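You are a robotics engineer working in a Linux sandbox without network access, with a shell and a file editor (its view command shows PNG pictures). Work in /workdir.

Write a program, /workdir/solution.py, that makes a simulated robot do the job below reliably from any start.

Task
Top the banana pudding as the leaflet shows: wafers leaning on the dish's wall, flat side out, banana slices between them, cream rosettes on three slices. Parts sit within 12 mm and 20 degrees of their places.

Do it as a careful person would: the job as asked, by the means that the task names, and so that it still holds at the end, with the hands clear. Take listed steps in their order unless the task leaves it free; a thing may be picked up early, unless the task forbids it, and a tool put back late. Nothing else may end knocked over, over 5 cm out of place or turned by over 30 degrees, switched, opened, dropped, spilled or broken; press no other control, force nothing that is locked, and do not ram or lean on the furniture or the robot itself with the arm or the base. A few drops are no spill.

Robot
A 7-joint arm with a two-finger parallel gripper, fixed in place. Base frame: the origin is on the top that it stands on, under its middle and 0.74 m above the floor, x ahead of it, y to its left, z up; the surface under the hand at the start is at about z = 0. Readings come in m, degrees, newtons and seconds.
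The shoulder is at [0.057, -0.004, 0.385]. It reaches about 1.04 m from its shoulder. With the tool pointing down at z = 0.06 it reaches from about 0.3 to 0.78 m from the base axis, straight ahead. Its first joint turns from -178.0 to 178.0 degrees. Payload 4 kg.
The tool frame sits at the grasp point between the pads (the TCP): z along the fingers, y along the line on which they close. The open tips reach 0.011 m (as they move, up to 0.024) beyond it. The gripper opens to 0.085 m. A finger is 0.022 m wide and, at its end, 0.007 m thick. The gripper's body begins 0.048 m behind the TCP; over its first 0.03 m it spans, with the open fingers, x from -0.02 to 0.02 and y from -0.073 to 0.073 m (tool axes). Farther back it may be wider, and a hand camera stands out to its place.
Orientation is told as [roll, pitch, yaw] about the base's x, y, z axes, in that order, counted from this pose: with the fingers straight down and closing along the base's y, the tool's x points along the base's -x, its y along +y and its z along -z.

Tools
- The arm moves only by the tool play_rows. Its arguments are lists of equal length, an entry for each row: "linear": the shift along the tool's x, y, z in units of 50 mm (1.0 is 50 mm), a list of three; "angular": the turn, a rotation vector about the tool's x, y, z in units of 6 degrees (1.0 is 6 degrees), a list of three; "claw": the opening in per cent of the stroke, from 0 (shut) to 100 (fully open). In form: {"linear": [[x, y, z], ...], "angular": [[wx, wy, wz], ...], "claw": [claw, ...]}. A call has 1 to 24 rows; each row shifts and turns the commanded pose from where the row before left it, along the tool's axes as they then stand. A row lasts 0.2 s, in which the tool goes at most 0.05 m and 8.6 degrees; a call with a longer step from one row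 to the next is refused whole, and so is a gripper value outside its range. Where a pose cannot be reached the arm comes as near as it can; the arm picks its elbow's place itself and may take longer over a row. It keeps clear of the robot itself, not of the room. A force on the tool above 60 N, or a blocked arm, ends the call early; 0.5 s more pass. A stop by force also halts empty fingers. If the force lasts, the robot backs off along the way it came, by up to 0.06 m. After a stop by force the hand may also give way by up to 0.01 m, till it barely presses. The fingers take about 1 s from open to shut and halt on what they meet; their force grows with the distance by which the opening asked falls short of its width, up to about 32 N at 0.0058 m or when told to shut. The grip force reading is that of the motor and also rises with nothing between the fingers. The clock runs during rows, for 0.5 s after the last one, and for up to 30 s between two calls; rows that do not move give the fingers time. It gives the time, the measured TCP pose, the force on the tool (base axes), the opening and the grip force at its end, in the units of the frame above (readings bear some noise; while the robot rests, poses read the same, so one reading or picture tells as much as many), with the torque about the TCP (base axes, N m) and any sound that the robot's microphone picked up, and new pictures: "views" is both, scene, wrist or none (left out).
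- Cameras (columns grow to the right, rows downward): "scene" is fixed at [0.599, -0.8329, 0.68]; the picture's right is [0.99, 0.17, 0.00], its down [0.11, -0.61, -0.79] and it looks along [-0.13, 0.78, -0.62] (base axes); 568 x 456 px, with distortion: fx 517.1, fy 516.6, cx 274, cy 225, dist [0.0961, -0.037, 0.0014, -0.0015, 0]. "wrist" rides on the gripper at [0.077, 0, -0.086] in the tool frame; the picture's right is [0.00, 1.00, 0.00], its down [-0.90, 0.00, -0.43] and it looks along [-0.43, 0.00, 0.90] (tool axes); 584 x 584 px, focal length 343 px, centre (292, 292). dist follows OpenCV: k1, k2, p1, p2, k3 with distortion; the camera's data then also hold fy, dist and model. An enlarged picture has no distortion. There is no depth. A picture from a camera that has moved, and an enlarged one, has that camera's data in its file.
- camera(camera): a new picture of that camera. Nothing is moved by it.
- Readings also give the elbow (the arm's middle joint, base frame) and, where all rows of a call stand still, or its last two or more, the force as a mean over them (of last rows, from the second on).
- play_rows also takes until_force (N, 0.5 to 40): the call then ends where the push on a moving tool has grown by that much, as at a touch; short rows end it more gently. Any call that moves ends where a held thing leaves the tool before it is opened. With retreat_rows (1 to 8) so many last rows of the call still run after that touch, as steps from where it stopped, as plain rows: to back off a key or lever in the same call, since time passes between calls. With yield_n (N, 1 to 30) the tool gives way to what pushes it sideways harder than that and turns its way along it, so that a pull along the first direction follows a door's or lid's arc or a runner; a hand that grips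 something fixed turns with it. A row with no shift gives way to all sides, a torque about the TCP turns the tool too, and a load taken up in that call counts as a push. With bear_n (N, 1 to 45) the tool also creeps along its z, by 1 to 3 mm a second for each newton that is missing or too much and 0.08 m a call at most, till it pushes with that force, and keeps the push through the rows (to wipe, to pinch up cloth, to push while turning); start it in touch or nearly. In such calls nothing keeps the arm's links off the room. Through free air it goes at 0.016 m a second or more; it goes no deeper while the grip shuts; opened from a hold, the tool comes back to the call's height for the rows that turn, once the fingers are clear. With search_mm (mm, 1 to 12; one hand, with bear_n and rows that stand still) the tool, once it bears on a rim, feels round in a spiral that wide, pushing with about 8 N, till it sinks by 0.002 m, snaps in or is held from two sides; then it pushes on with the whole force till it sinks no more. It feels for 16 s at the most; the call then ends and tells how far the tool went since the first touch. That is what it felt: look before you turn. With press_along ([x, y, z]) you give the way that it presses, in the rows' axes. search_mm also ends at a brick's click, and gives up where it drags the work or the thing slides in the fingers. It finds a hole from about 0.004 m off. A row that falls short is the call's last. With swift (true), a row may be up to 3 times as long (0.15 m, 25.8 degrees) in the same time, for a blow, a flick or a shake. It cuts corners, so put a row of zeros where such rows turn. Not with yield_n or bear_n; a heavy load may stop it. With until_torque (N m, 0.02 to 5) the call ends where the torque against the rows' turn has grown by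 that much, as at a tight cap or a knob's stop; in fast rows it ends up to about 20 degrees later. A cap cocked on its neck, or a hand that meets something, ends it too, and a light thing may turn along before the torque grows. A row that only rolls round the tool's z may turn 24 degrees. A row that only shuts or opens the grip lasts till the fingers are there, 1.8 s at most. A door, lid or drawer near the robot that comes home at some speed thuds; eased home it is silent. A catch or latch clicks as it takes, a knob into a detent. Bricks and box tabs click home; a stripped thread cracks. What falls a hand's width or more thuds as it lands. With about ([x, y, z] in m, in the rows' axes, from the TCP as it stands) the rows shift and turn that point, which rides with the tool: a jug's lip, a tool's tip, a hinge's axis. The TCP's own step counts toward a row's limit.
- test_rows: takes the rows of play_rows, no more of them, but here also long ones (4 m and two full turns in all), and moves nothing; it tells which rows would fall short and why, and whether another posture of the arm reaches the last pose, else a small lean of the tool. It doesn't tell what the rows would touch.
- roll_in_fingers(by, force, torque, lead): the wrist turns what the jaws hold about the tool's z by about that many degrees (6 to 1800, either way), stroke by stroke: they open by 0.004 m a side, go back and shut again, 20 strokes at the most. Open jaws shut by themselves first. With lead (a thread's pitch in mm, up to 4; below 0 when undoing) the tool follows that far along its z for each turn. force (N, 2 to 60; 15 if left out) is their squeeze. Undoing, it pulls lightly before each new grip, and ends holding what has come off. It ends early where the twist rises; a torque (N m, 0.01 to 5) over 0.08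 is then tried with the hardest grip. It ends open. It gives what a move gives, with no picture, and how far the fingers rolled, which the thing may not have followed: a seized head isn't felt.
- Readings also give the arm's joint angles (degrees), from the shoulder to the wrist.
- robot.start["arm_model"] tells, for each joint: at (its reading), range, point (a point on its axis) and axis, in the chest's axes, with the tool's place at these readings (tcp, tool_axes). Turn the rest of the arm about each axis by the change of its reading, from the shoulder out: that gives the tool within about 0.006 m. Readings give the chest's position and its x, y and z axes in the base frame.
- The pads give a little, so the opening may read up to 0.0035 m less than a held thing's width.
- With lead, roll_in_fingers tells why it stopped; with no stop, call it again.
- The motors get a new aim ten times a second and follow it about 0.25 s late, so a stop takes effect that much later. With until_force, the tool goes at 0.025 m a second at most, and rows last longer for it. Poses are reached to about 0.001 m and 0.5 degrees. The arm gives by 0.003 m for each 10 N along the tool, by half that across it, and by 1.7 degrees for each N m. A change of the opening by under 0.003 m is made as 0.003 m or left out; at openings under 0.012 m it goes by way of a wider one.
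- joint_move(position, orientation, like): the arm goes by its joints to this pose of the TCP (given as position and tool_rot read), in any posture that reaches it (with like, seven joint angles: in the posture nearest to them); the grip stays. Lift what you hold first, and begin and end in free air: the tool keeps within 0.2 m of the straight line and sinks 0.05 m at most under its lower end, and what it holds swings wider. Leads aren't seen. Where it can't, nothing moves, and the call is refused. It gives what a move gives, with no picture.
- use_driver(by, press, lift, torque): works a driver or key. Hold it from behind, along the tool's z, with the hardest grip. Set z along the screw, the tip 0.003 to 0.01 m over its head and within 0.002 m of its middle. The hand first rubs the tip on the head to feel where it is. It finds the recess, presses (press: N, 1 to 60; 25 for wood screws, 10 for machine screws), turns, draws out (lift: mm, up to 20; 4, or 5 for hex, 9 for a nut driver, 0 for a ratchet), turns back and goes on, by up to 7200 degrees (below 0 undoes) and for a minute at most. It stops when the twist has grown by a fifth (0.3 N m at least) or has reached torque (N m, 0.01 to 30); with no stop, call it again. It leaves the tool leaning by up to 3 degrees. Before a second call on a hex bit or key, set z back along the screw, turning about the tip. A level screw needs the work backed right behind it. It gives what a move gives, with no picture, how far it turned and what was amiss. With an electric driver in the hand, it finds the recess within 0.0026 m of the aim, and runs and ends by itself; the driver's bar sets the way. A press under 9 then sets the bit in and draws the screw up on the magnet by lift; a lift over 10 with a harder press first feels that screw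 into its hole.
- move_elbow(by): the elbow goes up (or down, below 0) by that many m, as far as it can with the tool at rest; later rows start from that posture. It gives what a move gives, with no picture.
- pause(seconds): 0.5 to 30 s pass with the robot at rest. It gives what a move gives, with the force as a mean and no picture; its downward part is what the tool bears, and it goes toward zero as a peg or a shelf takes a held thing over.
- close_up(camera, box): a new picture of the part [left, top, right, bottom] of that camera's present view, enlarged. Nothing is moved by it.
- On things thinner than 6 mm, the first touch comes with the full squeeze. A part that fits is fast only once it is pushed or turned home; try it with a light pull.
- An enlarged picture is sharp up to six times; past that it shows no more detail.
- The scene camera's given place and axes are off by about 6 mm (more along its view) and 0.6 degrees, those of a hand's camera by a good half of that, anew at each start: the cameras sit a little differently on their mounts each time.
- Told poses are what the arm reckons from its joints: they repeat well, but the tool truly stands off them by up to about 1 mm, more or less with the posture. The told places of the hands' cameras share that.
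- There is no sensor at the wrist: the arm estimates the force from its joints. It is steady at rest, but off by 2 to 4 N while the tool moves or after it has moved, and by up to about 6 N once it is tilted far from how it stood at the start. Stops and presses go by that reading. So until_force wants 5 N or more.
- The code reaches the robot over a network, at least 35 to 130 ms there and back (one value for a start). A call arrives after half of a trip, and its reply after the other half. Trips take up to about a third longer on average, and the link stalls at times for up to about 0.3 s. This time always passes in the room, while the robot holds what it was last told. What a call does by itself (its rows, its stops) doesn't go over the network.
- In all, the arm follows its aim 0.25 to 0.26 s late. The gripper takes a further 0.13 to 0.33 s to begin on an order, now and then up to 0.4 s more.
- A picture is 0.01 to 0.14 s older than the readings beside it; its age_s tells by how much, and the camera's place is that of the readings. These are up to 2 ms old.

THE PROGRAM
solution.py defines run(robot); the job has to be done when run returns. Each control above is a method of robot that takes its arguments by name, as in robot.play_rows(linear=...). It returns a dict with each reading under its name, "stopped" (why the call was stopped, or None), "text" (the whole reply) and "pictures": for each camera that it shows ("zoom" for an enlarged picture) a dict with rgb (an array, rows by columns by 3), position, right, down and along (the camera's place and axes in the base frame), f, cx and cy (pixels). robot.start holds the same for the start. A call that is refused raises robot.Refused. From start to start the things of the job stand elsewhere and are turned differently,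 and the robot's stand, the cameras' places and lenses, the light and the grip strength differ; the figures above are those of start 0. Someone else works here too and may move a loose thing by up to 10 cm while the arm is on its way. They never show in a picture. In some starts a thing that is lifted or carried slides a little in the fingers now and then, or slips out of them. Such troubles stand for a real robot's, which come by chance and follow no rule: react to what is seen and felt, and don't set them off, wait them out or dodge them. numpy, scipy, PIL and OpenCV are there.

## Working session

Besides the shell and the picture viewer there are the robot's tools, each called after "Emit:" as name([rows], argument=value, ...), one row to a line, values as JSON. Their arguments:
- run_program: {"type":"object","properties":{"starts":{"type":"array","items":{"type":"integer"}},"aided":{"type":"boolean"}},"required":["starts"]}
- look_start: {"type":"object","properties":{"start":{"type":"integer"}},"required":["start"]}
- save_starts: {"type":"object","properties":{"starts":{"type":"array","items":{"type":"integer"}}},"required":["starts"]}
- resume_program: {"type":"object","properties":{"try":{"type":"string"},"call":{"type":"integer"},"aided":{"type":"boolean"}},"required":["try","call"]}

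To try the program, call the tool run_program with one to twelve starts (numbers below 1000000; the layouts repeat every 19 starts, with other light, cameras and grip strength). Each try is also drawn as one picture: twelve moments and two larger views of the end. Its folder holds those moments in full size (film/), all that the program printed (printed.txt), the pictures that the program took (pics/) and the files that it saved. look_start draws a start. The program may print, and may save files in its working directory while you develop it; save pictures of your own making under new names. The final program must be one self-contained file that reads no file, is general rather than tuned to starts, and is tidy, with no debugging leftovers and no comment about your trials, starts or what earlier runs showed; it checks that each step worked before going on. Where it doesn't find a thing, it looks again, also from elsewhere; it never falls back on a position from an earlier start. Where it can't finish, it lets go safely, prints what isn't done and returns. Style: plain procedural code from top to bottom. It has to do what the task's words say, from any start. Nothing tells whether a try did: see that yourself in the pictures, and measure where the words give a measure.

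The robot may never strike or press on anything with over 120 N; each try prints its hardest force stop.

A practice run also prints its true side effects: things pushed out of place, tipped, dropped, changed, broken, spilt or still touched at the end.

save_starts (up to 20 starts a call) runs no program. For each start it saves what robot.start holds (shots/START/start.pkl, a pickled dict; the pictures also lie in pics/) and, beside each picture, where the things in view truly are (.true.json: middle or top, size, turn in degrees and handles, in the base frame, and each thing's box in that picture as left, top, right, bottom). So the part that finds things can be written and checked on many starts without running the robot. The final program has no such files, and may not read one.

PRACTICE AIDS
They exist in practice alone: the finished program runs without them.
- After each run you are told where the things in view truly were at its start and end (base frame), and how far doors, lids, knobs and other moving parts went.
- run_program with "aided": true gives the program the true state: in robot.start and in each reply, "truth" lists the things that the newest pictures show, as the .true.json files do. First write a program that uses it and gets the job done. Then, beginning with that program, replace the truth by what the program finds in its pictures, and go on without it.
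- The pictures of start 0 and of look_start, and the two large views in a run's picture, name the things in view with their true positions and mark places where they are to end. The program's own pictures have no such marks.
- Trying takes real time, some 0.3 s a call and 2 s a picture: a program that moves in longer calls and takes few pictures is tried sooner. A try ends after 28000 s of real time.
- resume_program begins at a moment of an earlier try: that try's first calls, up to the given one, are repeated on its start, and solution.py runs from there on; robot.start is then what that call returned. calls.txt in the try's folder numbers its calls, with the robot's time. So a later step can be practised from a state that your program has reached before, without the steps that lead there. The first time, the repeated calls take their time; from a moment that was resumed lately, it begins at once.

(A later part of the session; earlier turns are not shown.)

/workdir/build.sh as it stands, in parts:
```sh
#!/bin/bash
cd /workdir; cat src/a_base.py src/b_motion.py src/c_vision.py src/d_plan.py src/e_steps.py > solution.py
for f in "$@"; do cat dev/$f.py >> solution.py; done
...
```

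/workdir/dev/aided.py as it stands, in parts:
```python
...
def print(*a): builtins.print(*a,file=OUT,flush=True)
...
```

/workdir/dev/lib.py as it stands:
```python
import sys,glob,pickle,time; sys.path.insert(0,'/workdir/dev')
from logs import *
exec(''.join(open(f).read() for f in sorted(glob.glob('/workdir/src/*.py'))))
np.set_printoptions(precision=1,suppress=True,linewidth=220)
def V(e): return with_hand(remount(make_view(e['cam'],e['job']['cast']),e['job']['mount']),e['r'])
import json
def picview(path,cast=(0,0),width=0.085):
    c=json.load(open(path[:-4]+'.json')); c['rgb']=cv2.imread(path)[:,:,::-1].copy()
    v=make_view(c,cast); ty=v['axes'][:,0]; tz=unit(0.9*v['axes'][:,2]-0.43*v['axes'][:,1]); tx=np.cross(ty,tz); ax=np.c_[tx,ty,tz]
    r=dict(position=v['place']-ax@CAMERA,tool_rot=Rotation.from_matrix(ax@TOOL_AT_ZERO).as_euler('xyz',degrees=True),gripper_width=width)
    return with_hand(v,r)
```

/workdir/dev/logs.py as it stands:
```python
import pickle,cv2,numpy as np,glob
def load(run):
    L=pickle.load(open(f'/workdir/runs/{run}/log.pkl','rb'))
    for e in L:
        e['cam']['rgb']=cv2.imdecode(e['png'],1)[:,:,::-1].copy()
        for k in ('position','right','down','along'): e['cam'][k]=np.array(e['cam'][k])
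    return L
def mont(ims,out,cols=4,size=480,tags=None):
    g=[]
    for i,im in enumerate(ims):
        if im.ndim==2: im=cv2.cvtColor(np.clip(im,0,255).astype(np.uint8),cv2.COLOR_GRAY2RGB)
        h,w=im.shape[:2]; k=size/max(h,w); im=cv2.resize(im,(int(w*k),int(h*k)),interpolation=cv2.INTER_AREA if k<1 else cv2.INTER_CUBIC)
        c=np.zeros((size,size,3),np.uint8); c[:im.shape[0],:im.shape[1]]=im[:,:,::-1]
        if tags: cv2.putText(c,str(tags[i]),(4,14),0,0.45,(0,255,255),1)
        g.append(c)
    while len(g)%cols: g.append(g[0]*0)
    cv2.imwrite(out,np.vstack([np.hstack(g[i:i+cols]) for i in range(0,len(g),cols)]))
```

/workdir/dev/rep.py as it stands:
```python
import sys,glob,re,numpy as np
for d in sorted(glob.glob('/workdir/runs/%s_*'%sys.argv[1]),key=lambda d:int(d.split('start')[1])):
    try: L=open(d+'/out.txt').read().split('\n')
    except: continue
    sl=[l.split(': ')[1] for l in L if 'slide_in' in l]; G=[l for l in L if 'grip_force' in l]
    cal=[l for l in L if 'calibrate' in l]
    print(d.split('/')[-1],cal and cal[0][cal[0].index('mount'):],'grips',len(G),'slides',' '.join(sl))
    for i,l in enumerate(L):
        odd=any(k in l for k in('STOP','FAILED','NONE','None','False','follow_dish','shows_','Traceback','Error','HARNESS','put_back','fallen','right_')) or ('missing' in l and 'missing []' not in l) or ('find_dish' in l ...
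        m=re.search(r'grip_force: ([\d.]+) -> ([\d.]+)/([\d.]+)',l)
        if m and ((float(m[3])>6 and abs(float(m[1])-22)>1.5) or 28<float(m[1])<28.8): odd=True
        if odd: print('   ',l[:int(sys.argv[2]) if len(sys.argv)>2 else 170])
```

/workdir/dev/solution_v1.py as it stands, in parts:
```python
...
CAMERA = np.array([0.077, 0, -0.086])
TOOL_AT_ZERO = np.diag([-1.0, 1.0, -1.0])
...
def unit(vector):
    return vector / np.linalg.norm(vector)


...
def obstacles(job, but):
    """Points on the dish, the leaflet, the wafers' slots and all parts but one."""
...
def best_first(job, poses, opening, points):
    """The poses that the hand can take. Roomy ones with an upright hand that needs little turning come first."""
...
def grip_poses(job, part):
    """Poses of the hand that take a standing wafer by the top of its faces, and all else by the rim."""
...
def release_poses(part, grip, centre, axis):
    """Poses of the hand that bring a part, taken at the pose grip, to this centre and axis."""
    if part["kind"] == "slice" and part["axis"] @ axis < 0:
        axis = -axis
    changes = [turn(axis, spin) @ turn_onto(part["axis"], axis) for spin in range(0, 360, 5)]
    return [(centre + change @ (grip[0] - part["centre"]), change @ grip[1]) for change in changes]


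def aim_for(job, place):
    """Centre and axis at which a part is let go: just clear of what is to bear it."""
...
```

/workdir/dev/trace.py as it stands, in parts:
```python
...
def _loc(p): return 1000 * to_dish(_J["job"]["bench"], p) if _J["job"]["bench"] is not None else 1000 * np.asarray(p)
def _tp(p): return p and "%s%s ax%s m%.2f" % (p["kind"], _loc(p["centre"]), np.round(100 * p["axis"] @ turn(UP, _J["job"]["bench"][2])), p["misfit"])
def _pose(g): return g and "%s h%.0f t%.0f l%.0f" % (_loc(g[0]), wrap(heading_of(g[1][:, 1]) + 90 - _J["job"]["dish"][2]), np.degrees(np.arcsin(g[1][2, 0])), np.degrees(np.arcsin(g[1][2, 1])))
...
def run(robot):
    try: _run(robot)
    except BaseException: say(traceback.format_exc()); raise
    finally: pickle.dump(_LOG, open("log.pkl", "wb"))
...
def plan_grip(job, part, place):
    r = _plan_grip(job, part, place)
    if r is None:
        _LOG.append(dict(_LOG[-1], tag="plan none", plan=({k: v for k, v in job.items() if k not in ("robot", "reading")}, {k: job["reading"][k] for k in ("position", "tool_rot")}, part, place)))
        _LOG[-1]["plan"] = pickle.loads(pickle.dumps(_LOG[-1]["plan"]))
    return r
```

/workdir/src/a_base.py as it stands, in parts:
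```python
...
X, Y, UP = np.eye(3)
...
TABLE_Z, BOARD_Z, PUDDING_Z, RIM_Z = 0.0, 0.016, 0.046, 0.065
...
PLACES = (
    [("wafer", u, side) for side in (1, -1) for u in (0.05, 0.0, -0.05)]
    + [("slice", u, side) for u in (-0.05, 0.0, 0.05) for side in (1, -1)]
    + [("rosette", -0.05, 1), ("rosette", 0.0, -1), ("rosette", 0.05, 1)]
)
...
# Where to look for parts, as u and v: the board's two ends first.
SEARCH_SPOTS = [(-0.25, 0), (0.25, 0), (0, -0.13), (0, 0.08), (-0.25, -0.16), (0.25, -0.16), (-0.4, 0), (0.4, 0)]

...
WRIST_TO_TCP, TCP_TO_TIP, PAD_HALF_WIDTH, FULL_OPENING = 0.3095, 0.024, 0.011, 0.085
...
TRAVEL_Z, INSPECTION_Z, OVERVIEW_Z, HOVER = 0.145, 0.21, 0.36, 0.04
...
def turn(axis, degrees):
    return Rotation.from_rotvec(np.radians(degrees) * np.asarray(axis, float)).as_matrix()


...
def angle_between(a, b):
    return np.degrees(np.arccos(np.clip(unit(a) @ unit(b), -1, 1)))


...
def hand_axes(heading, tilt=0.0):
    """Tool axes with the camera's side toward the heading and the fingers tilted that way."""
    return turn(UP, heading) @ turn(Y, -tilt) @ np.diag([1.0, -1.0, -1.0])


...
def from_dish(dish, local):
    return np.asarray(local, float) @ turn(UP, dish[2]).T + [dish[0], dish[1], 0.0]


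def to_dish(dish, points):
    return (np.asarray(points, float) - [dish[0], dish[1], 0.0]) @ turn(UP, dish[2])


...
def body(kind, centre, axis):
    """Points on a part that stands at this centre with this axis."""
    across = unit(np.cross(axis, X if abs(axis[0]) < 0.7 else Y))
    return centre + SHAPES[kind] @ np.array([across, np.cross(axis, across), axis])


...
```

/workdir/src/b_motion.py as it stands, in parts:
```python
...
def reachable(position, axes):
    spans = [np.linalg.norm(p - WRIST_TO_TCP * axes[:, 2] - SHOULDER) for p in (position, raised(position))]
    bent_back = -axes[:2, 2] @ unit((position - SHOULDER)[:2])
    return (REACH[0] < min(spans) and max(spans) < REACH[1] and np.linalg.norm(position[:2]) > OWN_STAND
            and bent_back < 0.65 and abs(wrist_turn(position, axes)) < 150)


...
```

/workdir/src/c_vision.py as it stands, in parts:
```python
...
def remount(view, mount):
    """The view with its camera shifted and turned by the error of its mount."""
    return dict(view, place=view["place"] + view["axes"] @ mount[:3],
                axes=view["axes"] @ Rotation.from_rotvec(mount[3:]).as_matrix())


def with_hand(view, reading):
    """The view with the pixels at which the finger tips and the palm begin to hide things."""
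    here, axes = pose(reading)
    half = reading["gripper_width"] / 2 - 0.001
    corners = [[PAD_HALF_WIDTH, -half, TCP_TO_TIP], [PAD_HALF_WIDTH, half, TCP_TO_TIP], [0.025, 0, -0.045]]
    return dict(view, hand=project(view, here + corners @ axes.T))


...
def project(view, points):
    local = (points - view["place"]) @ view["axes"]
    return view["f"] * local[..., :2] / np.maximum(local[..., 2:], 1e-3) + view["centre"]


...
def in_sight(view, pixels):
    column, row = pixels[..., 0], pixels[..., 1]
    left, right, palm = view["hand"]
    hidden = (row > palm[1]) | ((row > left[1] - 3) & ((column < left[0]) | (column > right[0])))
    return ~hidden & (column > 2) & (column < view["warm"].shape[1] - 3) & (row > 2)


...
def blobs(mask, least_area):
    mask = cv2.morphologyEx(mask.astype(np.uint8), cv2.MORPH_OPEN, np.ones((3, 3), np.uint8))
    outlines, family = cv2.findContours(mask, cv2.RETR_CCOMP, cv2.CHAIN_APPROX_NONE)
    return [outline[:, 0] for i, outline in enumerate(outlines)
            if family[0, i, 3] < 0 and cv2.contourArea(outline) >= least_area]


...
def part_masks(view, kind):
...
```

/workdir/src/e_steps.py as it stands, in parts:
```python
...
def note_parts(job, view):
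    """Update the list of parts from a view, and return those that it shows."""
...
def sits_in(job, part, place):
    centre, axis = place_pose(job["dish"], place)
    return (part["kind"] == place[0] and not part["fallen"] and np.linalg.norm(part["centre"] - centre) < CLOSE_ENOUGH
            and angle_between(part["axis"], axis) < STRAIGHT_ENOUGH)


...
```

```bash
cd /workdir && python3 dev/rep.py 024; grep -n "rosette" runs/024_start103/out.txt | cut -c1-200 | tail -20; cat > /tmp/t3.py <<'E'
import sys; sys.path.insert(0,'/workdir/dev')
from lib import *
dish=np.array([0.569,-0.11,-45.])
job=dict(dish=dish,bench=dish,slots=[],parts=[],filled={},reading=dict(position=[0.569,-0.11,0.21],tool_rot=[0,0,135]))
P=sorted(glob.glob('/workdir/runs/023_start103/pics/*_wrist.png'))
for p in P[-27:-10]:
    v=picview(p,(0.034,0.003)); note_parts(job,v)
    job['filled']={pl:q for q in job['parts'] for pl in PLACES if sits_in(job,q,pl)}
    odd=[q for q in job['parts'] if not any(q is f for f in job['filled'].values())]
    print(p[-13:],len(job['filled']),[(q['kind'],np.round(1000*to_dish(dish,q['centre'])).tolist(),float(round(q['misfit'],1))) for q in odd])
    for q in odd:
        if q['kind']=='rosette' and q['floor']==BOARD_Z and ('slice',0.05,1) in job['filled']: print('   plan',plan_grip(job,q,PLACES[-1]) is not None)
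E
python3 /tmp/t3.py
```

```text
024_start103 mount [-2.7  2.  -5.   0.6  3.7 10.9] cast [4.  0.4] grips 31 slides 0.5(-1,1) 2.0(-1,1) 0.5(-1,-1) 0.5(-1,0) 0.0(-1,1) 0.0(-1,0) 1.5(1,-0) 4.5(2,1) 0.5(0,-0) 2.0(0,1) 2.5(-0,-0) 1.5(0,1) 2.0(0,-0) 1.5(1,0) 1.5(-0,0)
     229.0 shows_between_fingers: True
     422.1 grip_force: 28.75 -> 28.8/0.85
93: 515.8 see_again: rosette[189.9  72.   28. ] ax[  0.   0. 100.] m0.51 -> rosette[189.8  72.7  28. ] ax[  0.   0. 100.] m0.37 true-seen [-0.2  0.2  0. ] tilt 0
94: 517.1 close_in: ('rosette', -0.05, 1) [185.6  72.7  42.8] h0 t10 l0
98: 538.4 inspect_dish: 13 filled; rosette[-48.4  21.2  69. ] ax[  0.   0. 100.] m0.72; missing []
99: 544.9 see_again: rosette[237.6  67.9  28. ] ax[  0.   0. 100.] m0.54 -> rosette[237.8  68.5  28. ] ax[  0.   0. 100.] m0.31 true-seen [0.6 0.9 0. ] tilt 0
100: 546.2 close_in: ('rosette', 0.0, -1) [234.4  68.5  43.6] h0 t20 l0
104: 571.5 inspect_dish: 14 filled; rosette[  1.  -19.8  69. ] ax[  0.   0. 100.] m0.40; missing []
105: 578.2 see_again: rosette[339.4  62.9  28. ] ax[  0.   0. 100.] m0.38 -> rosette[339.8  63.9  28. ] ax[  0.   0. 100.] m0.36 true-seen [-0.2  0.9  0. ] tilt 0
106: 579.4 close_in: ('rosette', 0.05, 1) [334.   62.4  43.6] h15 t30 l0
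110: 607.6 inspect_dish: 15 filled; rosette[51.  21.9 69. ] ax[  0.   0. 100.] m0.45; missing []
573_wrist.png 12 [('rosette', [153.0, 121.0, 28.0], 0.4)]
   plan True
575_wrist.png 12 [('rosette', [338.0, 61.0, 28.0], 0.4), ('rosette', [159.0, 120.0, 28.0], 0.5)]
   plan True
   plan True
579_wrist.png 12 [('rosette', [343.0, 61.0, 28.0], 0.3), ('rosette', [159.0, 120.0, 28.0], 0.5)]
   plan True
   plan True
595_wrist.png 12 [('rosette', [343.0, 61.0, 28.0], 0.3), ('rosette', [159.0, 120.0, 28.0], 0.5)]
   plan True
   plan True
604_wrist.png 12 [('rosette', [343.0, 61.0, 28.0], 0.3), ('rosette', [159.0, 120.0, 28.0], 0.5)]
   plan True
   plan True
606_wrist.png 12 [('rosette', [158.0, 120.0, 28.0], 0.4)]
   plan True
608_wrist.png 12 [('rosette', [158.0, 120.0, 28.0], 0.4)]
   plan True
610_wrist.png 12 [('rosette', [158.0, 120.0, 28.0], 0.4)]
   plan True
612_wrist.png 12 [('rosette', [158.0, 120.0, 28.0], 0.4)]
   plan True
615_wrist.png 12 [('rosette', [158.0, 120.0, 28.0], 0.4)]
   plan True
617_wrist.png 12 [('rosette', [158.0, 120.0, 28.0], 0.4)]
   plan True
620_wrist.png 12 [('rosette', [158.0, 120.0, 28.0], 0.4)]
   plan True
622_wrist.png 12 [('rosette', [158.0, 120.0, 28.0], 0.4)]
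   plan True
625_wrist.png 12 [('rosette', [158.0, 120.0, 28.0], 0.4)]
   plan True
627_wrist.png 12 [('rosette', [158.0, 120.0, 28.0], 0.4)]
   plan True
629_wrist.png 12 [('rosette', [153.0, 121.0, 28.0], 0.3)]
   plan True
631_wrist.png 12 [('rosette', [159.0, 120.0, 28.0], 0.6)]
   plan True
```

```bash
cd /workdir && cat > /tmp/t3.py <<'E'
import sys; sys.path.insert(0,'/workdir/dev')
from lib import *
e=load('024_start103')[-1]; dish=e['job']['dish']; mount=e['job']['mount']; cast=e['job']['cast']
job=dict(dish=dish,bench=e['job']['bench'],slots=[],parts=[],filled={},reading=dict(position=[0.569,-0.11,0.21],tool_rot=[0,0,135]))
P=sorted(glob.glob('/workdir/runs/023_start103/pics/*_wrist.png'))
for p in P[-32:-8]:
    v=picview(p,cast); h=v['hand']; v=dict(remount(v,mount)); note_parts(job,v)
    job['filled']={pl:q for q in job['parts'] for pl in PLACES if sits_in(job,q,pl)}
    odd=[q for q in job['parts'] if not any(q is f for f in job['filled'].values())]
    print(p[-13:],len(job['filled']),[(q['kind'],np.round(1000*to_dish(dish,q['centre'])).tolist(),float(round(q['misfit'],1))) for q in odd],[plan_grip(job,q,PLACES[-1]) is not None for q in odd if q['kind']=='rosette' and q['floor']==BOARD_Z and ('slice',0.05,1) in job['filled']])
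E
python3 /tmp/t3.py
```

```text
558_wrist.png 12 [] []
560_wrist.png 12 [('rosette', [339.0, 63.0, 28.0], 0.3), ('rosette', [237.0, 69.0, 28.0], 0.6)] [True, True]
565_wrist.png 12 [('rosette', [340.0, 64.0, 28.0], 0.4), ('rosette', [215.0, 108.0, 28.0], 3.0), ('rosette', [188.0, 97.0, 28.0], 4.9)] [True, True, True]
569_wrist.png 12 [('rosette', [340.0, 64.0, 28.0], 0.4), ('rosette', [215.0, 108.0, 28.0], 3.0), ('rosette', [188.0, 97.0, 28.0], 4.9)] [True, True, True]
571_wrist.png 12 [('rosette', [340.0, 64.0, 28.0], 0.4), ('rosette', [215.0, 108.0, 28.0], 3.0), ('rosette', [188.0, 97.0, 28.0], 4.9)] [True, True, True]
573_wrist.png 12 [('rosette', [157.0, 124.0, 28.0], 0.4), ('rosette', [340.0, 64.0, 28.0], 0.4), ('rosette', [215.0, 108.0, 28.0], 3.0)] [True, True, True]
575_wrist.png 12 [('rosette', [339.0, 64.0, 28.0], 0.3), ('rosette', [158.0, 125.0, 28.0], 0.4)] [True, True]
579_wrist.png 12 [('rosette', [339.0, 64.0, 28.0], 0.3), ('rosette', [158.0, 125.0, 28.0], 0.4)] [True, True]
595_wrist.png 12 [('rosette', [339.0, 64.0, 28.0], 0.3), ('rosette', [158.0, 125.0, 28.0], 0.4)] [True, True]
604_wrist.png 12 [('rosette', [339.0, 64.0, 28.0], 0.3), ('rosette', [158.0, 125.0, 28.0], 0.4)] [True, True]
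606_wrist.png 12 [('rosette', [158.0, 125.0, 28.0], 0.5)] [True]
608_wrist.png 12 [('rosette', [158.0, 125.0, 28.0], 0.5)] [True]
610_wrist.png 12 [('rosette', [158.0, 125.0, 28.0], 0.5)] [True]
612_wrist.png 12 [('rosette', [158.0, 125.0, 28.0], 0.5)] [True]
615_wrist.png 12 [('rosette', [158.0, 125.0, 28.0], 0.5)] [True]
617_wrist.png 12 [('rosette', [158.0, 125.0, 28.0], 0.5)] [True]
620_wrist.png 12 [('rosette', [158.0, 125.0, 28.0], 0.5)] [True]
622_wrist.png 12 [('rosette', [158.0, 125.0, 28.0], 0.5)] [True]
625_wrist.png 12 [('rosette', [158.0, 125.0, 28.0], 0.5)] [True]
627_wrist.png 12 [('rosette', [158.0, 125.0, 28.0], 0.5)] [True]
629_wrist.png 12 [('rosette', [157.0, 124.0, 28.0], 0.3)] [True]
631_wrist.png 12 [('rosette', [158.0, 124.0, 28.0], 0.5)] [True]
633_wrist.png 12 [('rosette', [158.0, 124.0, 28.0], 0.5)] [True]
635_wrist.png 12 [('rosette', [158.0, 124.0, 28.0], 0.5)] [True]
```

```bash
cd /workdir && cat > dev/replay.py <<'E'
import sys,glob,json,os; sys.path.insert(0,'/workdir/dev')
os.chdir('/tmp')
exec(open(sys.argv[2]).read()); exec(open('/workdir/dev/trace.py').read())
class Mock:
    class Refused(Exception): pass
    def __init__(s,run):
        s.P=[p for p in sorted(glob.glob('/workdir/runs/%s/pics/*.png'%run)) if not os.path.basename(p).startswith('000')]; s.i=0
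        s.p=np.array([0.3838,-0.3038,0.3397]); s.R=TOOL_AT_ZERO.copy(); s.w=0.085; s.t=0; s.start=s.read()
    def cam(s,i):
        c=json.load(open(s.P[i][:-4]+'.json')); c['rgb']=cv2.imread(s.P[i])[:,:,::-1].copy(); return c
    def campose(s,c):
        ty=np.array(c['right']); tz=unit(0.9*np.array(c['along'])-0.43*np.array(c['down'])); ax=np.c_[np.cross(ty,tz),ty,tz]; return np.array(c['position'])-ax@CAMERA,ax
    def read(s):
        f=3.0
        if s.i<len(s.P) and 'wrist' in s.P[s.i] and np.linalg.norm(s.campose(s.cam(s.i))[0]-s.p)<0.006: f=0.0
        return {'position':s.p.tolist(),'tool_rot':Rotation.from_matrix(s.R@TOOL_AT_ZERO).as_euler('xyz',degrees=True).tolist(),'gripper_width':s.w,'grasp_force':f,'stopped':None,'text':'','time':s.t,'wrist_force':[0,0,0],'joint angles':[0]*7}
    def play_rows(s,linear,angular,claw,**k):
        for l,a in zip(linear,angular): s.p=s.p+s.R@np.array(l)*0.05; s.R=s.R@Rotation.from_rotvec(np.radians(6*np.array(a))).as_matrix()
        s.w=claw[-1]/100*0.085; return s.read()
    def joint_move(s,position,orientation,like):
        s.p=np.array(position); s.R=Rotation.from_euler('xyz',orientation,degrees=True).as_matrix()@TOOL_AT_ZERO; return s.read()
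    def camera(s,camera):
        c=s.cam(s.i); name=os.path.basename(s.P[s.i]); s.i+=1; s.t=int(name[:3])
        if camera=='wrist':
            d=np.linalg.norm(s.campose(c)[0]-s.p)
            if d>0.005: print('diverged at',name,round(d,3))
            if d>0.03: raise SystemExit
        return {'pictures':{camera:c}}
run(Mock(sys.argv[1]))
E
python3 dev/replay.py 023_start103 /workdir/dev/solution_v1.py | tail; tail -12 /tmp/out.txt | cut -c1-200
```

```text
diverged at 473_wrist.png 0.188
  File "<string>", line 50, in run
  File "<string>", line 931, in run
  File "<string>", line 920, in top_pudding
  File "<string>", line 20, in g
  File "<string>", line 719, in inspect_dish
  File "<string>", line 642, in look_at_dish
  File "<string>", line 25, in look
  File "/workdir/dev/replay.py", line 27, in camera
    if d>0.03: raise SystemExit
               ^^^^^^^^^^^^^^^^
SystemExit
```

```bash
cd /workdir && grep -v grip_force /tmp/out.txt | grep -B14 Traceback | cut -c1-220; cat > /tmp/t4.py <<'E'
import sys; sys.path.insert(0,'/workdir/dev')
from lib import *
dish=np.array([0.569,-0.11,-45.])
P=[p for p in sorted(glob.glob('/workdir/runs/023_start103/pics/*_wrist.png')) if 420<int(p[-13:-10])<575]
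ims=[];tags=[]
for p in P:
    v=picview(p); ims.append(v['rgb'].astype(np.uint8)); tags.append(p[-13:-10])
mont(ims,'/tmp/m.png',7,230,tags); print(len(P))
E
python3 /tmp/t4.py
```

```text
 312.0 close_in: ('slice', -0.05, -1) [187.1 -44.7  41.3] h0 t0 l0
 312.0 slide_in_fingers: 0.5
 335.0 set_down: True [-50.1 -22.2  73.8] h45 t0 l0
 335.0 inspect_dish: 8 filled; slice[-49.2 -23.5  51.5] ax[  0.   0. 100.] m0.00; missing []
 347.0 see_again: slice[319.8 -25.3  21.5] ax[  0.   0. 100.] m0.26 -> slice[319.5 -24.8  21.5] ax[  0.   0. 100.] m0.16 
 351.0 close_in: ('slice', 0.0, 1) [316.2 -24.8  43.6] h-0 t20 l0
 351.0 slide_in_fingers: 0.0
 400.0 set_down: True [-2.2 24.5 76.1] h-50 t20 l0
 400.0 inspect_dish: 9 filled; slice[ 0.2 20.7 51.5] ax[  0.   0. 100.] m0.00; missing []
 412.0 see_again: slice[ 179.7 -100.8   21.5] ax[  0.   0. 100.] m0.59 -> slice[179.5 -99.7  21.5] ax[  0.   0. 100.] m0.24 
 416.0 close_in: ('slice', 0.0, -1) [179.5 -99.7  41.3] h0 t0 l0
 416.0 shows_between_fingers: True
 433.0 slide_in_fingers: 3.0
 461.0 set_down: True [  0.1 -22.3  74.8] h50 t0 l0
Traceback (most recent call last):
20
```

View /tmp/m.png

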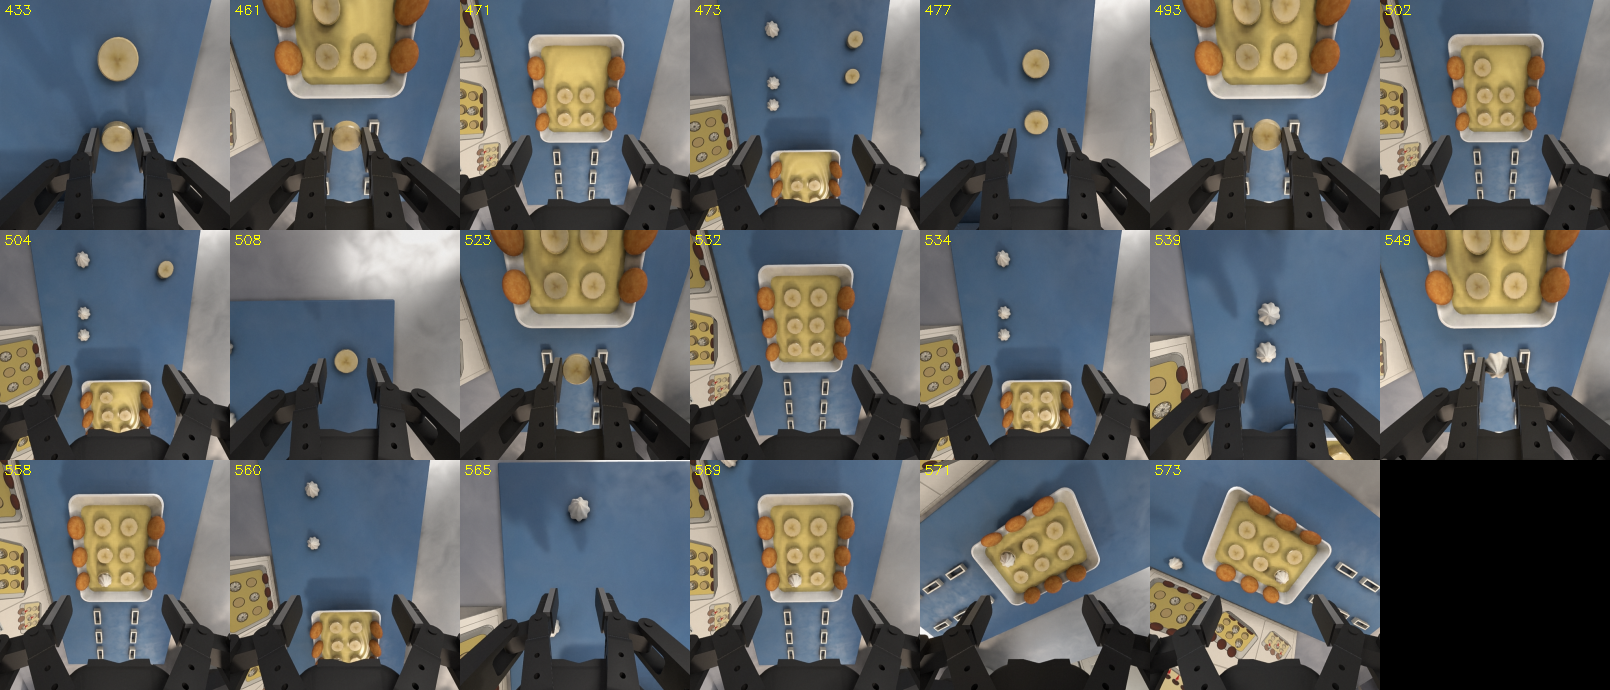

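```bash
cd /workdir && python3 - <<'E'
s=open('dev/replay.py').read()
s=s.replace("            if d>0.03: raise SystemExit\n","            if d>0.03:\n                s.i-=1; c=s.cam(s.i-1); s.n=getattr(s,'n',0)+1\n                if s.n>8: raise SystemExit\n")
open('dev/replay.py','w').write(s)
E
python3 dev/replay.py 023_start103 /workdir/dev/solution_v1.py | tail -20 | cut -c1-150;  grep -v grip_force /tmp/out.txt | awk '$1>455' | cut -c1-220 | head -30
```

```text
diverged at 473_wrist.png 0.188
diverged at 608_wrist.png 0.5
diverged at 608_wrist.png 0.312
diverged at 608_wrist.png 0.312
diverged at 608_wrist.png 0.312
diverged at 610_wrist.png 0.283
diverged at 612_wrist.png 0.199
diverged at 612_wrist.png 0.102
diverged at 615_wrist.png 0.317
 461.0 set_down: True [  0.1 -22.3  74.8] h50 t0 l0
 471.0 inspect_dish: 10 filled; slice[  1.2 -20.7  51.5] ax[  0.   0. 100.] m0.00; missing []
 473.0 see_again: slice[ 250.  -100.8   21.5] ax[  0.   0. 100.] m0.49 -> slice[249.4 -99.9  21.5] ax[  0.   0. 100.] m0.19 
 477.0 close_in: ('slice', 0.05, 1) [245.2 -99.9  42.8] h0 t10 l0
 477.0 slide_in_fingers: 4.5
 493.0 set_down: True [46.8 18.3 77.8] h45 t10 l0
 493.0 inspect_dish: 11 filled; slice[50.7 22.8 51.5] ax[  0.   0. 100.] m0.00; missing []
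 504.0 see_again: slice[ 320.  -100.7   21.5] ax[  0.   0. 100.] m0.45 -> slice[319.7 -99.8  21.5] ax[  0.   0. 100.] m0.14 
 508.0 close_in: ('slice', 0.05, -1) [316.3 -99.8  43.6] h0 t20 l0
 508.0 slide_in_fingers: 2.0
 523.0 set_down: True [ 47.8 -19.4  76.1] h-50 t20 l0
 523.0 inspect_dish: 12 filled; slice[ 51.  -22.5  51.5] ax[  0.   0. 100.] m0.00; missing []
 534.0 see_again: rosette[189.8  71.6  28. ] ax[  0.   0. 100.] m0.50 -> rosette[189.8  72.1  28. ] ax[  0.   0. 100.] m0.37 
 539.0 close_in: ('rosette', -0.05, 1) [185.6  72.1  42.8] h0 t10 l0
 539.0 slide_in_fingers: 0.5
 549.0 set_down: True [-53.4  23.3  86.3] h-5 t10 l0
 549.0 inspect_dish: 13 filled; rosette[-48.7  21.4  69. ] ax[  0.   0. 100.] m0.96; missing []
 560.0 see_again: rosette[237.4  67.7  28. ] ax[  0.   0. 100.] m0.58 -> None 
 560.0 close_in: ('rosette', 0.0, -1) None
 571.0 inspect_dish: 13 filled; None; missing [('rosette', 0.0, -1)]
 575.0 see_again: rosette[339.2  62.8  28. ] ax[  0.   0. 100.] m0.35 -> rosette[339.4  63.1  28. ] ax[  0.   0. 100.] m0.35 
 579.0 close_in: ('rosette', 0.0, -1) [333.7  61.5  43.6] h15 t30 l0
 579.0 slide_in_fingers: 0.0
 595.0 set_down: True [ -5.2 -20.4  87.1] h-5 t30 l0
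 595.0 inspect_dish: 14 filled; rosette[  0.1 -21.   69. ] ax[  0.   0. 100.] m0.40; missing []
 606.0 see_again: rosette[157.6 124.1  28. ] ax[  0.   0. 100.] m0.45 -> None 
 606.0 close_in: ('rosette', 0.05, 1) None
 608.0 inspect_dish: 7 filled; None; missing [('rosette', 0.05, 1), ('rosette', -0.05, 1), ('rosette', 0.0, -1), ('wafer', -0.05, -1), ('wafer', -0.05, 1), ('slice', -0.05, -1), ('slice', -0.05, 1), ('slice', 0.0, -1)]
 610.0 plan_grip: NONE for wafer[-50.8  64.3  63.5] ax[ -6. -83.  56.] m0.23
 610.0 see_again: wafer[-49.2 -64.1  64.1] ax[ 1. 89. 45.] m0.52 -> None 
```

```bash
cd /workdir && cat > /tmp/t5.py <<'E'
import sys; sys.path.insert(0,'/workdir/dev')
from lib import *
L=load('024_start103')
P=[p for p in sorted(glob.glob('/workdir/runs/024_start103/pics/*_wrist.png')) if '000_' not in p]
print(len(L),len(P))
for e,p in list(zip(L,P))[-3:]:
    im=cv2.imread(p)[:,:,::-1]; c=json.load(open(p[:-4]+'.json'))
    print(np.abs(im.astype(int)-e['cam']['rgb']).mean(), c['position'], list(e['cam']['position']), c['along'], list(e['cam']['along']))
E
python3 /tmp/t5.py; sed -n '538,560p' runs/023_start103/calls.txt | tr '\n' ';'; ls runs/023_start103/pics | grep png | tail -30 | tr '\n' ' '
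```

```text
69 69
0.0 [0.8671, -0.3145, 0.1965] [np.float64(0.8671), np.float64(-0.3145), np.float64(0.1965)] [0.0704, -0.0393, -0.9968] [np.float64(0.0704), np.float64(-0.0393), np.float64(-0.9968)]
0.0 [0.5384, -0.0797, 0.2308] [np.float64(0.5384), np.float64(-0.0797), np.float64(0.2308)] [-0.3038, 0.307, -0.9019] [np.float64(-0.3038), np.float64(0.307), np.float64(-0.9019)]
0.0 [0.6224, -0.1656, 0.2967] [np.float64(0.6224), np.float64(-0.1656), np.float64(0.2967)] [-0.305, 0.3096, -0.9006] [np.float64(-0.305), np.float64(0.3096), np.float64(-0.9006)]
538 612.9 s play_rows;539 613.6 s play_rows;540 614.4 s play_rows;541 615.1 s play_rows;542 615.9 s play_rows;543 617.8 s play_rows;544 621.0 s play_rows;545 621.0 s camera;546 622.8 s play_rows;547 623.7 s play_rows;548 625.6 s play_rows;549 626.8 s play_rows;550 628.1 s play_rows;551 629.1 s play_rows;552 630.8 s play_rows;553 632.6 s play_rows;554 632.6 s camera;555 634.5 s play_rows;556 634.6 s camera;557 637.9 s play_rows;558 638.0 s camera;559 640.4 s play_rows;560 640.4 s camera;565_wrist.png 569_wrist.png 571_wrist.png 573_wrist.png 575_wrist.png 579_wrist.png 595_wrist.png 604_wrist.png 606_wrist.png 608_wrist.png 610_wrist.png 612_wrist.png 615_wrist.png 617_wrist.png 620_wrist.png 622_wrist.png 625_wrist.png 627_wrist.png 629_wrist.png 631_wrist.png 633_wrist.png 635_wrist.png 637_wrist.png 640_wrist.png 642_wrist.png 644_wrist.png 646_wrist.png 649_wrist.png 651_wrist.png 653_wrist.png 
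```

```bash
cd /workdir && grep calibrate /tmp/out.txt; python3 dev/replay.py 024_start103 /workdir/dev/solution_v1.py | tail -5 | cut -c1-150; paste -d'\n' <(grep -E "calibrate|inspect|see_again" /tmp/out.txt | cut -c8-130) <(grep -E "calibrate|inspect|see_again" runs/024_start103/out.txt | cut -c8-130) | sed -n '1,6p;50,64p'
```

```text
  16.0 calibrate: [ 568.8 -109.9  -45.1] mount [-2.4  2.1 -4.9  0.6  2.7  9.2] cast [4.  0.4]
The pudding is topped.
calibrate: [ 568.7 -109.9  -45.2] mount [-2.7  2.  -5.   0.5  3.7 10.9] cast [4.  0.4]
calibrate: [ 568.7 -109.9  -45.2] mount [-2.7  2.  -5.   0.6  3.7 10.9] cast [4.  0.4]
inspect_dish: 0 filled; []; missing []
inspect_dish: 0 filled; []; missing []
see_again: wafer[-180.2   48.6   34.6] ax[  -0. -100.    0.] m0.35 -> wafer[-179.5   49.5   34.6] ax[   0. -100.    0.] m0.
see_again: wafer[-180.2   48.6   34.6] ax[  -0. -100.    0.] m0.35 -> wafer[-179.5   49.5   34.6] ax[   0. -100.    0.] m0.
see_again: slice[ 320.4 -100.3   21.5] ax[  0.   0. 100.] m0.47 -> slice[319.9 -99.   21.5] ax[  0.   0. 100.] m0.18 true-s
inspect_dish: 12 filled; slice[ 51.1 -23.8  51.5] ax[  0.   0. 100.] m0.00; missing []
inspect_dish: 12 filled; slice[ 51.1 -23.8  51.5] ax[  0.   0. 100.] m0.00; missing []
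see_again: rosette[189.9  72.   28. ] ax[  0.   0. 100.] m0.51 -> rosette[189.8  72.7  28. ] ax[  0.   0. 100.] m0.37 
see_again: rosette[189.9  72.   28. ] ax[  0.   0. 100.] m0.51 -> rosette[189.8  72.7  28. ] ax[  0.   0. 100.] m0.37 true-
inspect_dish: 13 filled; rosette[-48.4  21.2  69. ] ax[  0.   0. 100.] m0.72; missing []
inspect_dish: 13 filled; rosette[-48.4  21.2  69. ] ax[  0.   0. 100.] m0.72; missing []
see_again: rosette[237.6  67.9  28. ] ax[  0.   0. 100.] m0.54 -> rosette[237.8  68.5  28. ] ax[  0.   0. 100.] m0.31 
see_again: rosette[237.6  67.9  28. ] ax[  0.   0. 100.] m0.54 -> rosette[237.8  68.5  28. ] ax[  0.   0. 100.] m0.31 true-
inspect_dish: 14 filled; rosette[  1.  -19.8  69. ] ax[  0.   0. 100.] m0.40; missing []
inspect_dish: 14 filled; rosette[  1.  -19.8  69. ] ax[  0.   0. 100.] m0.40; missing []
see_again: rosette[339.4  62.9  28. ] ax[  0.   0. 100.] m0.38 -> rosette[339.8  63.9  28. ] ax[  0.   0. 100.] m0.36 
see_again: rosette[339.4  62.9  28. ] ax[  0.   0. 100.] m0.38 -> rosette[339.8  63.9  28. ] ax[  0.   0. 100.] m0.36 true-
inspect_dish: 15 filled; rosette[51.  21.9 69. ] ax[  0.   0. 100.] m0.45; missing []
inspect_dish: 15 filled; rosette[51.  21.9 69. ] ax[  0.   0. 100.] m0.45; missing []
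```

```bash
cd /workdir && python3 - <<'E'
s=open('/workdir/dev/replay.py').read()
s=s.replace("run(Mock(sys.argv[1]))","""
_pg=plan_grip
def plan_grip(job,part,place):
    r=_pg(job,part,place)
    if job['robot'].t==606:
        print([_tp(p) for p in job['parts'] if not any(np.linalg.norm(p['centre']-f['centre'])<0.004 for f in job['filled'].values())], [np.round(_loc([*s[:2],0])) for s in job['slots']])
        G=best_first(job, grip_poses(job, part), 0.037, obstacles(job, part)); print(len(G))
        for g in G[:3]:
            print(_pose(g),len(best_first(job, release_poses(part, g, *aim_for(job, place)), 0.0293, obstacles(job, part))))
        raise SystemExit
    return r
_fp=find_parts
def find_parts(job,view):
    r=_fp(job,view)
    if job['robot'].t in(471,606): print(job['robot'].t,[_tp(p) for p in r])
    return r
run(Mock(sys.argv[1]))""")
open('/tmp/replay2.py','w').write(s)
E
python3 /tmp/replay2.py 023_start103 /workdir/dev/solution_v1.py | cut -c1-1200
```

```text
471 ['slice[-48.9 -22.8  51.5] ax[  0.   0. 100.] m0.00', 'slice[  1.2 -20.7  51.5] ax[  0.   0. 100.] m0.00', 'slice[ 0.5 20.9 51.5] ax[  0.   0. 100.] m0.00', 'slice[-49.1  22.9  51.5] ax[  0.   0. 100.] m0.00', 'wafer[50.7 63.9 63.6] ax[ -1. -83.  55.] m0.19', 'wafer[-0.6 64.2 63.9] ax[ -2. -87.  50.] m0.27', 'wafer[-49.8 -64.3  63.9] ax[ 0. 87. 49.] m0.29', 'wafer[ 50.3 -64.   63.9] ax[ 4. 86. 51.] m0.40', 'wafer[  0.4 -63.6  63.7] ax[ 4. 85. 53.] m0.40']
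diverged at 473_wrist.png 0.188
606 ['slice[ 51.  -22.4  51.5] ax[  0.   0. 100.] m0.00', 'slice[51.3 23.2 51.5] ax[  0.   0. 100.] m0.00', 'rosette[157.6 124.1  28. ] ax[  0.   0. 100.] m0.45']
['rosette[157.6 124.1  28. ] ax[  0.   0. 100.] m0.45', 'rosette[-467.3  -22.9   12. ] ax[  0.   0. 100.] m3.64'] [array([-180.,   50.,    0.]), array([-254.,   50.,    0.]), array([-329.,   50.,    0.]), array([-179.,  -49.,    0.]), array([-254.,  -49.,    0.]), array([-329.,  -49.,    0.])]
53
[153.5 124.1  42.8] h0 t10 l0 60
[153.6 123.   42.8] h15 t10 l0 60
[153.6 125.2  42.8] h-15 t10 l0 60
```

```bash
cd /workdir && ls runs/023_start103; diff runs/023_start103/solution.py dev/solution_v1.py | head; sed -i "s/if d>0.005: print/if d>float(os.environ.get('TOL',0.005)): print/; s/round(d,3)/round(d,4)/" dev/replay.py; TOL=0.0007 python3 dev/replay.py 023_start103 /workdir/dev/solution_v1.py | awk '{printf "%s:%s ", substr($3,1,3), $4}'; echo;  TOL=0.0007 python3 dev/replay.py 024_start103 /workdir/dev/solution_v1.py | awk '{printf "%s:%s ", substr($3,1,3), $4}'
```

```text
calls.txt
film
film.png
pics
printed.txt
solution.py
005:0.0012 009:0.0012 013:0.0008 016:0.0014 018:0.0011 021:0.0011 024:0.0019 028:0.0012 040:0.0008 051:0.0019 054:0.0011 058:0.001 089:0.0011 100:0.0011 103:0.001 107:0.0009 138:0.001 140:0.002 144:0.0015 166:0.001 176:0.0011 178:0.0015 196:0.001 206:0.0012 208:0.002 213:0.0012 240:0.0008 242:0.0015 244:0.0011 249:0.0009 296:0.0012 308:0.0012 312:0.0011 335:0.0011 345:0.001 347:0.0014 351:0.0014 400:0.0007 410:0.0009 412:0.0008 471:0.0008 473:0.1884 473:0.0009 477:0.0012 502:0.0009 504:0.0009 523:0.0018 534:0.0014 539:0.0009 549:0.0013 558:0.0016 560:0.0013 565:0.0013 569:0.0012 571:0.0009 573:0.0008 595:0.0013 604:0.0014 608:0.5 608:0.3118 608:0.3124 608:0.3124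 608:0.001 610:0.2827 610:0.0012 612:0.1992 612:0.1022 615:0.3168 
005:0.0012 007:0.0007 009:0.0008 016:0.0011 018:0.001 021:0.0009 024:0.0009 028:0.0012 052:0.0008 063:0.0007 066:0.0016 070:0.0016 102:0.0008 104:0.0015 109:0.0014 132:0.0011 142:0.0014 144:0.0013 149:0.0015 170:0.0009 173:0.0013 177:0.0015 209:0.0007 211:0.0009 216:0.0014 241:0.0013 256:0.002 260:0.001 282:0.0022 291:0.001 293:0.0007 319:0.0011 335:0.0015 358:0.0015 368:0.0008 374:0.0011 422:0.0009 432:0.0007 438:0.0008 449:0.0012 458:0.0012 460:0.001 464:0.0015 494:0.0009 508:0.0014 518:0.0007 520:0.0011 524:0.0008 538:0.0015 547:0.0011 549:0.001 553:0.0008 578:0.0011 is:topped. 
```

```bash
cd /workdir && cat > /tmp/t6.py <<'E'
import sys; sys.path.insert(0,'/workdir/dev')
from lib import *
rng=np.random.default_rng(0)
for name in ('471','606','631'):
  res=[]
  for k in range(12):
    dish=np.array([0.5688,-0.1099,-45.1])+rng.normal(0,1,3)*[0.0003,0.0003,0.1]; mount=np.array([-2.4,2.1,-4.9,0.6,2.7,9.2])/1000+rng.normal(0,0.0005,6)
    job=dict(dish=dish,bench=dish,slots=[],parts=[],filled={})
    v=remount(picview('/workdir/runs/023_start103/pics/%s_wrist.png'%name,(0.04+rng.normal(0,0.003),0.004+rng.normal(0,0.001))),mount)
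    ps=find_parts(job,v); res.append(''.join(p['kind'][0].upper() if p['fallen'] else p['kind'][0] for p in sorted(ps,key=lambda p:p['kind'])))
  print(name,res)
v=picview('/workdir/runs/023_start103/pics/471_wrist.png',(0.04,0.004))
mont([v['rgb'].astype(np.uint8),part_masks(v,'wafer')[0]*255.],'/tmp/m.png',2,584)
E
python3 /tmp/t6.py
```

```text
471 ['sssswwwwww', 'sssswwwwww', 'sssswwwwww', 'sssswwwwww', 'sssswwwwww', 'sssswwwwww', 'sssswwwwww', 'sssswwwwww', 'sssswwwwww', 'sssswwwwww', 'sssswwwwww', 'sssswwwwww']
606 ['rssww', 'rssww', 'rssww', 'rssww', 'rssww', 'rssww', 'rssww', 'rssww', 'rssww', 'rssww', 'rssww', 'rssww']
631 ['rssww', 'rssww', 'rssww', 'rssww', 'rssww', 'rssww', 'rssww', 'rssww', 'rssww', 'rssww', 'rssww', 'rssww']
```

View /tmp/m.png

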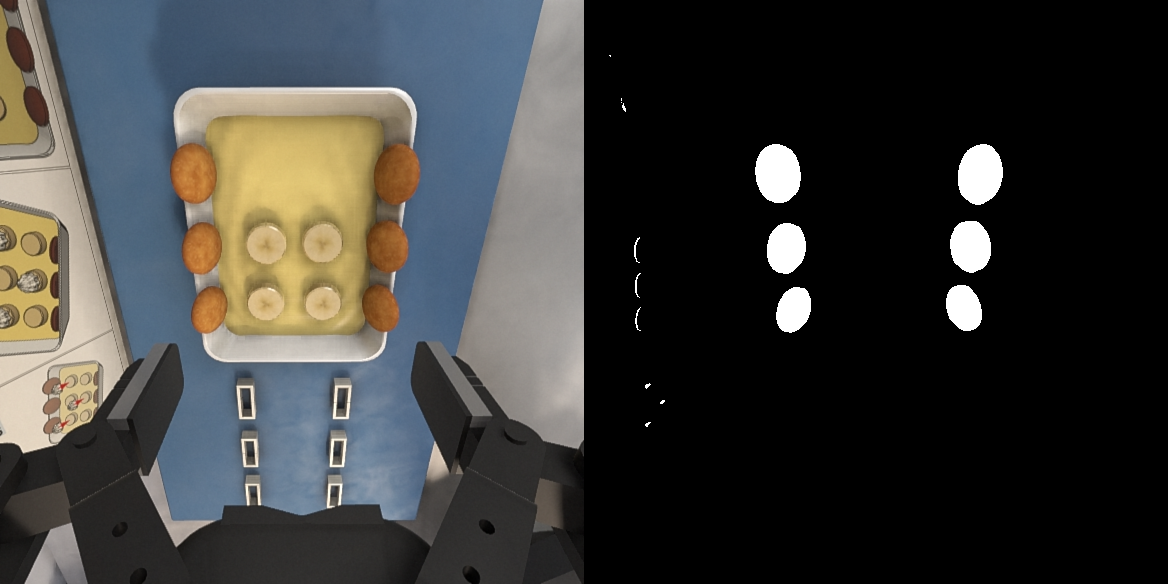

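```bash
cd /workdir && cat > /tmp/t7.py <<'E'
import sys; sys.path.insert(0,'/workdir/dev')
from lib import *
mount=np.array([-2.4,2.1,-4.9,0.6,2.7,9.2])/1000
for name in ('606','631'):
    c=json.load(open('/workdir/runs/023_start103/pics/%s_wrist.json'%name))
    v0=picview('/workdir/runs/023_start103/pics/%s_wrist.png'%name,(0.04,0.004))
    ty=v0['axes'][:,0]; tz=unit(0.9*v0['axes'][:,2]-0.43*v0['axes'][:,1]); ax=np.c_[np.cross(ty,tz),ty,tz]
    r=dict(position=v0['place']-ax@CAMERA,tool_rot=Rotation.from_matrix(ax@TOOL_AT_ZERO).as_euler('xyz',degrees=True),gripper_width=0.085)
    v=with_hand(remount(v0,mount),r)
    o=[o for o in blobs(part_masks(v,'rosette')[0],120) if abs(o[:,0].mean()-157)<20 and abs(o[:,1].mean()-300)<20][0]
    print(name,'mask from row',v['hand'][0][1]-3,'left of column',v['hand'][0][0],'rosette rows to',o[:,1].max(),'columns',o[:,0].min(),o[:,0].max())
E
python3 /tmp/t7.py
```

```text
606 mask from row 316.12399313096853 left of column 190.018874764466 rosette rows to 316 columns 142 172
631 mask from row 316.1568893078292 left of column 190.01402600420369 rosette rows to 317 columns 141 171
```

```bash
cd /workdir && python3 - <<'E'
import re
def sub(path,a,b):
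    s=open(path).read(); assert s.count(a)==1,(path,a,s.count(a)); open(path,'w').write(s.replace(a,b))
sub('src/c_vision.py','''    half = reading["gripper_width"] / 2 - 0.001
    corners = [[PAD_HALF_WIDTH, -half, TCP_TO_TIP], [PAD_HALF_WIDTH, half, TCP_TO_TIP], [0.025, 0, -0.045]]
''','''    half = reading["gripper_width"] / 2 - 0.001
    tip = TCP_TO_TIP - 0.013 * (reading["gripper_width"] / FULL_OPENING) ** 3
    corners = [[PAD_HALF_WIDTH, -half, tip], [PAD_HALF_WIDTH, half, tip], [0.025, 0, -0.045]]
''')
sub('src/a_base.py','''SEARCH_SPOTS = [(-0.25, 0), (0.25, 0), (0, -0.13), (0, 0.08), (-0.25, -0.16), (0.25, -0.16), (-0.4, 0), (0.4, 0)]''',
'''SEARCH_SPOTS = [(-0.25, 0), (0.25, 0)] + [(side * u, side * v) for side in (-1, 1) for u, v in
                                          [(0.4, 0.1), (0.2, 0.1), (0.05, 0.1), (-0.15, 0.1), (-0.35, 0.1)]]''')
E
cat > /tmp/t8.py <<'E'
import sys; sys.path.insert(0,'/workdir/dev')
from lib import *
def view_for(dish,spot,turned=0):
    for tilt in (10, 20, 0, 30, -10, 40, -20):
        axes = hand_axes(dish[2] + turned, tilt)
        position = spot - axes @ (CAMERA + 0.3 * turn(Y, -10) @ UP)
        if position[2] > TRAVEL_Z - 0.03 and reachable(position, axes):
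            ca=axes@np.array([[0,1,0],[-0.9026,0,-0.4305],[-0.4305,0,0.9026]]).T
            v=dict(place=position+axes@CAMERA,axes=ca,f=343.,centre=np.array([292.,292]),warm=np.zeros((584,584)))
            return with_hand(v,dict(position=position,tool_rot=Rotation.from_matrix(axes@TOOL_AT_ZERO).as_euler('xyz',degrees=True),gripper_width=0.085))
S=[(-0.25,0),(0.25,0)]+[(u,v) for u in (-0.42,-0.27,-0.12,0.12,0.27,0.42) for v in (-0.13,0.1)]
for dish in [(0.534,-0.074,-45),(0.48,0.275,0),(0.38,0.325,0),(0.569,-0.11,-45)]:
    dish=np.array(dish); Vs=[view_for(dish,from_dish(dish,[u,v,BOARD_Z])) for u,v in S]; print(dish,[s for s,v in zip(S,Vs) if v is None])
    for v_ in np.arange(0.15,-0.26,-0.05):
        row=''
        for u in np.arange(-0.46,0.461,0.02):
            c=from_dish(dish,[u,v_,0.028]); pts=body('rosette',c,UP)[::3]; n=0
            for v in Vs:
                if v is None: continue
                low=pts[:,None]+np.linspace(0,1,40)[None,:,None]*(v['place']-pts[:,None]); l=to_dish(dish,low)
                hid=((np.abs(l[...,0])<0.1)&(np.abs(l[...,1])<0.075)&(l[...,2]<0.065)&(l[...,2]>0.04)).any()
                n+=in_sight(v,project(v,pts)).all() and not hid and angle_between(c-v['place'],-UP)<40
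            row+='#' if abs(u)<0.11 and abs(v_)<0.09 else str(n)
        print('  %5.2f %s'%(v_,row))
E
python3 /tmp/t8.py
```

```text
[  0.5  -0.1 -45. ] []
   0.15 22222344433333332122222212222233333433333321111
   0.10 33333444433333332222222213333333344533343321111
   0.05 333333444333554432###########445555644455542222
  -0.00 444333344445555532###########445555533355542222
  -0.05 333343334444555532###########445556644455542222
  -0.10 33334334444455543222222113333445556544455532211
  -0.15 11111112333333332222222112222233334433333321111
  -0.20 11111111233333331122222112222233334433333221111
  -0.25 11100000011222221111111011111112222211122221111
[0.5 0.3 0. ] [(-0.42, -0.13)]
   0.15 22222344433333332122222211222233333433333322111
   0.10 33333444433333332222222212333333344533343322111
   0.05 333333445444555432###########445555644455543222
  -0.00 333333455445555532###########335555533355543222
  -0.05 222234444444555532###########444556644455543222
  -0.10 22224444444455543222222113333444556544455432211
  -0.15 00001222333333332222222112222233334433333321111
  -0.20 00001222233333331122222112222233334433333221111
  -0.25 00000011111222221111111011111112222211122221111
[0.4 0.3 0. ] []
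   0.15 22222344433333332122222212222233334433333321111
   0.10 33333444433333332222222213333333345533333431111
   0.05 444433444333554432###########445556644455542222
  -0.00 444444444445555532###########445555533355542222
  -0.05 333344444444555532###########445566644455542222
  -0.10 33334445544455543222222113333445566544455532222
  -0.15 11111223433333332222222112222233444433333321111
  -0.20 11111222233333331122222112222233344433333221111
  -0.25 11111110011222221111111011111112222211122221111
[  0.6  -0.1 -45. ] [(-0.42, -0.13)]
   0.15 22222344433333332122222211222233333433333322111
   0.10 33333444433333442222222212333333344533343322111
   0.05 333333445444555432###########445555644455543222
  -0.00 333333455444555532###########335555533355543222
  -0.05 222234555444555532###########444556644455543222
  -0.10 22224455444455543222222213333444556544455432211
  -0.15 00001333333333332222222212222233334433333321111
  -0.20 00001233333333331122222212222233334433333221111
  -0.25 00000011111122221111111111111112222211122221111
```

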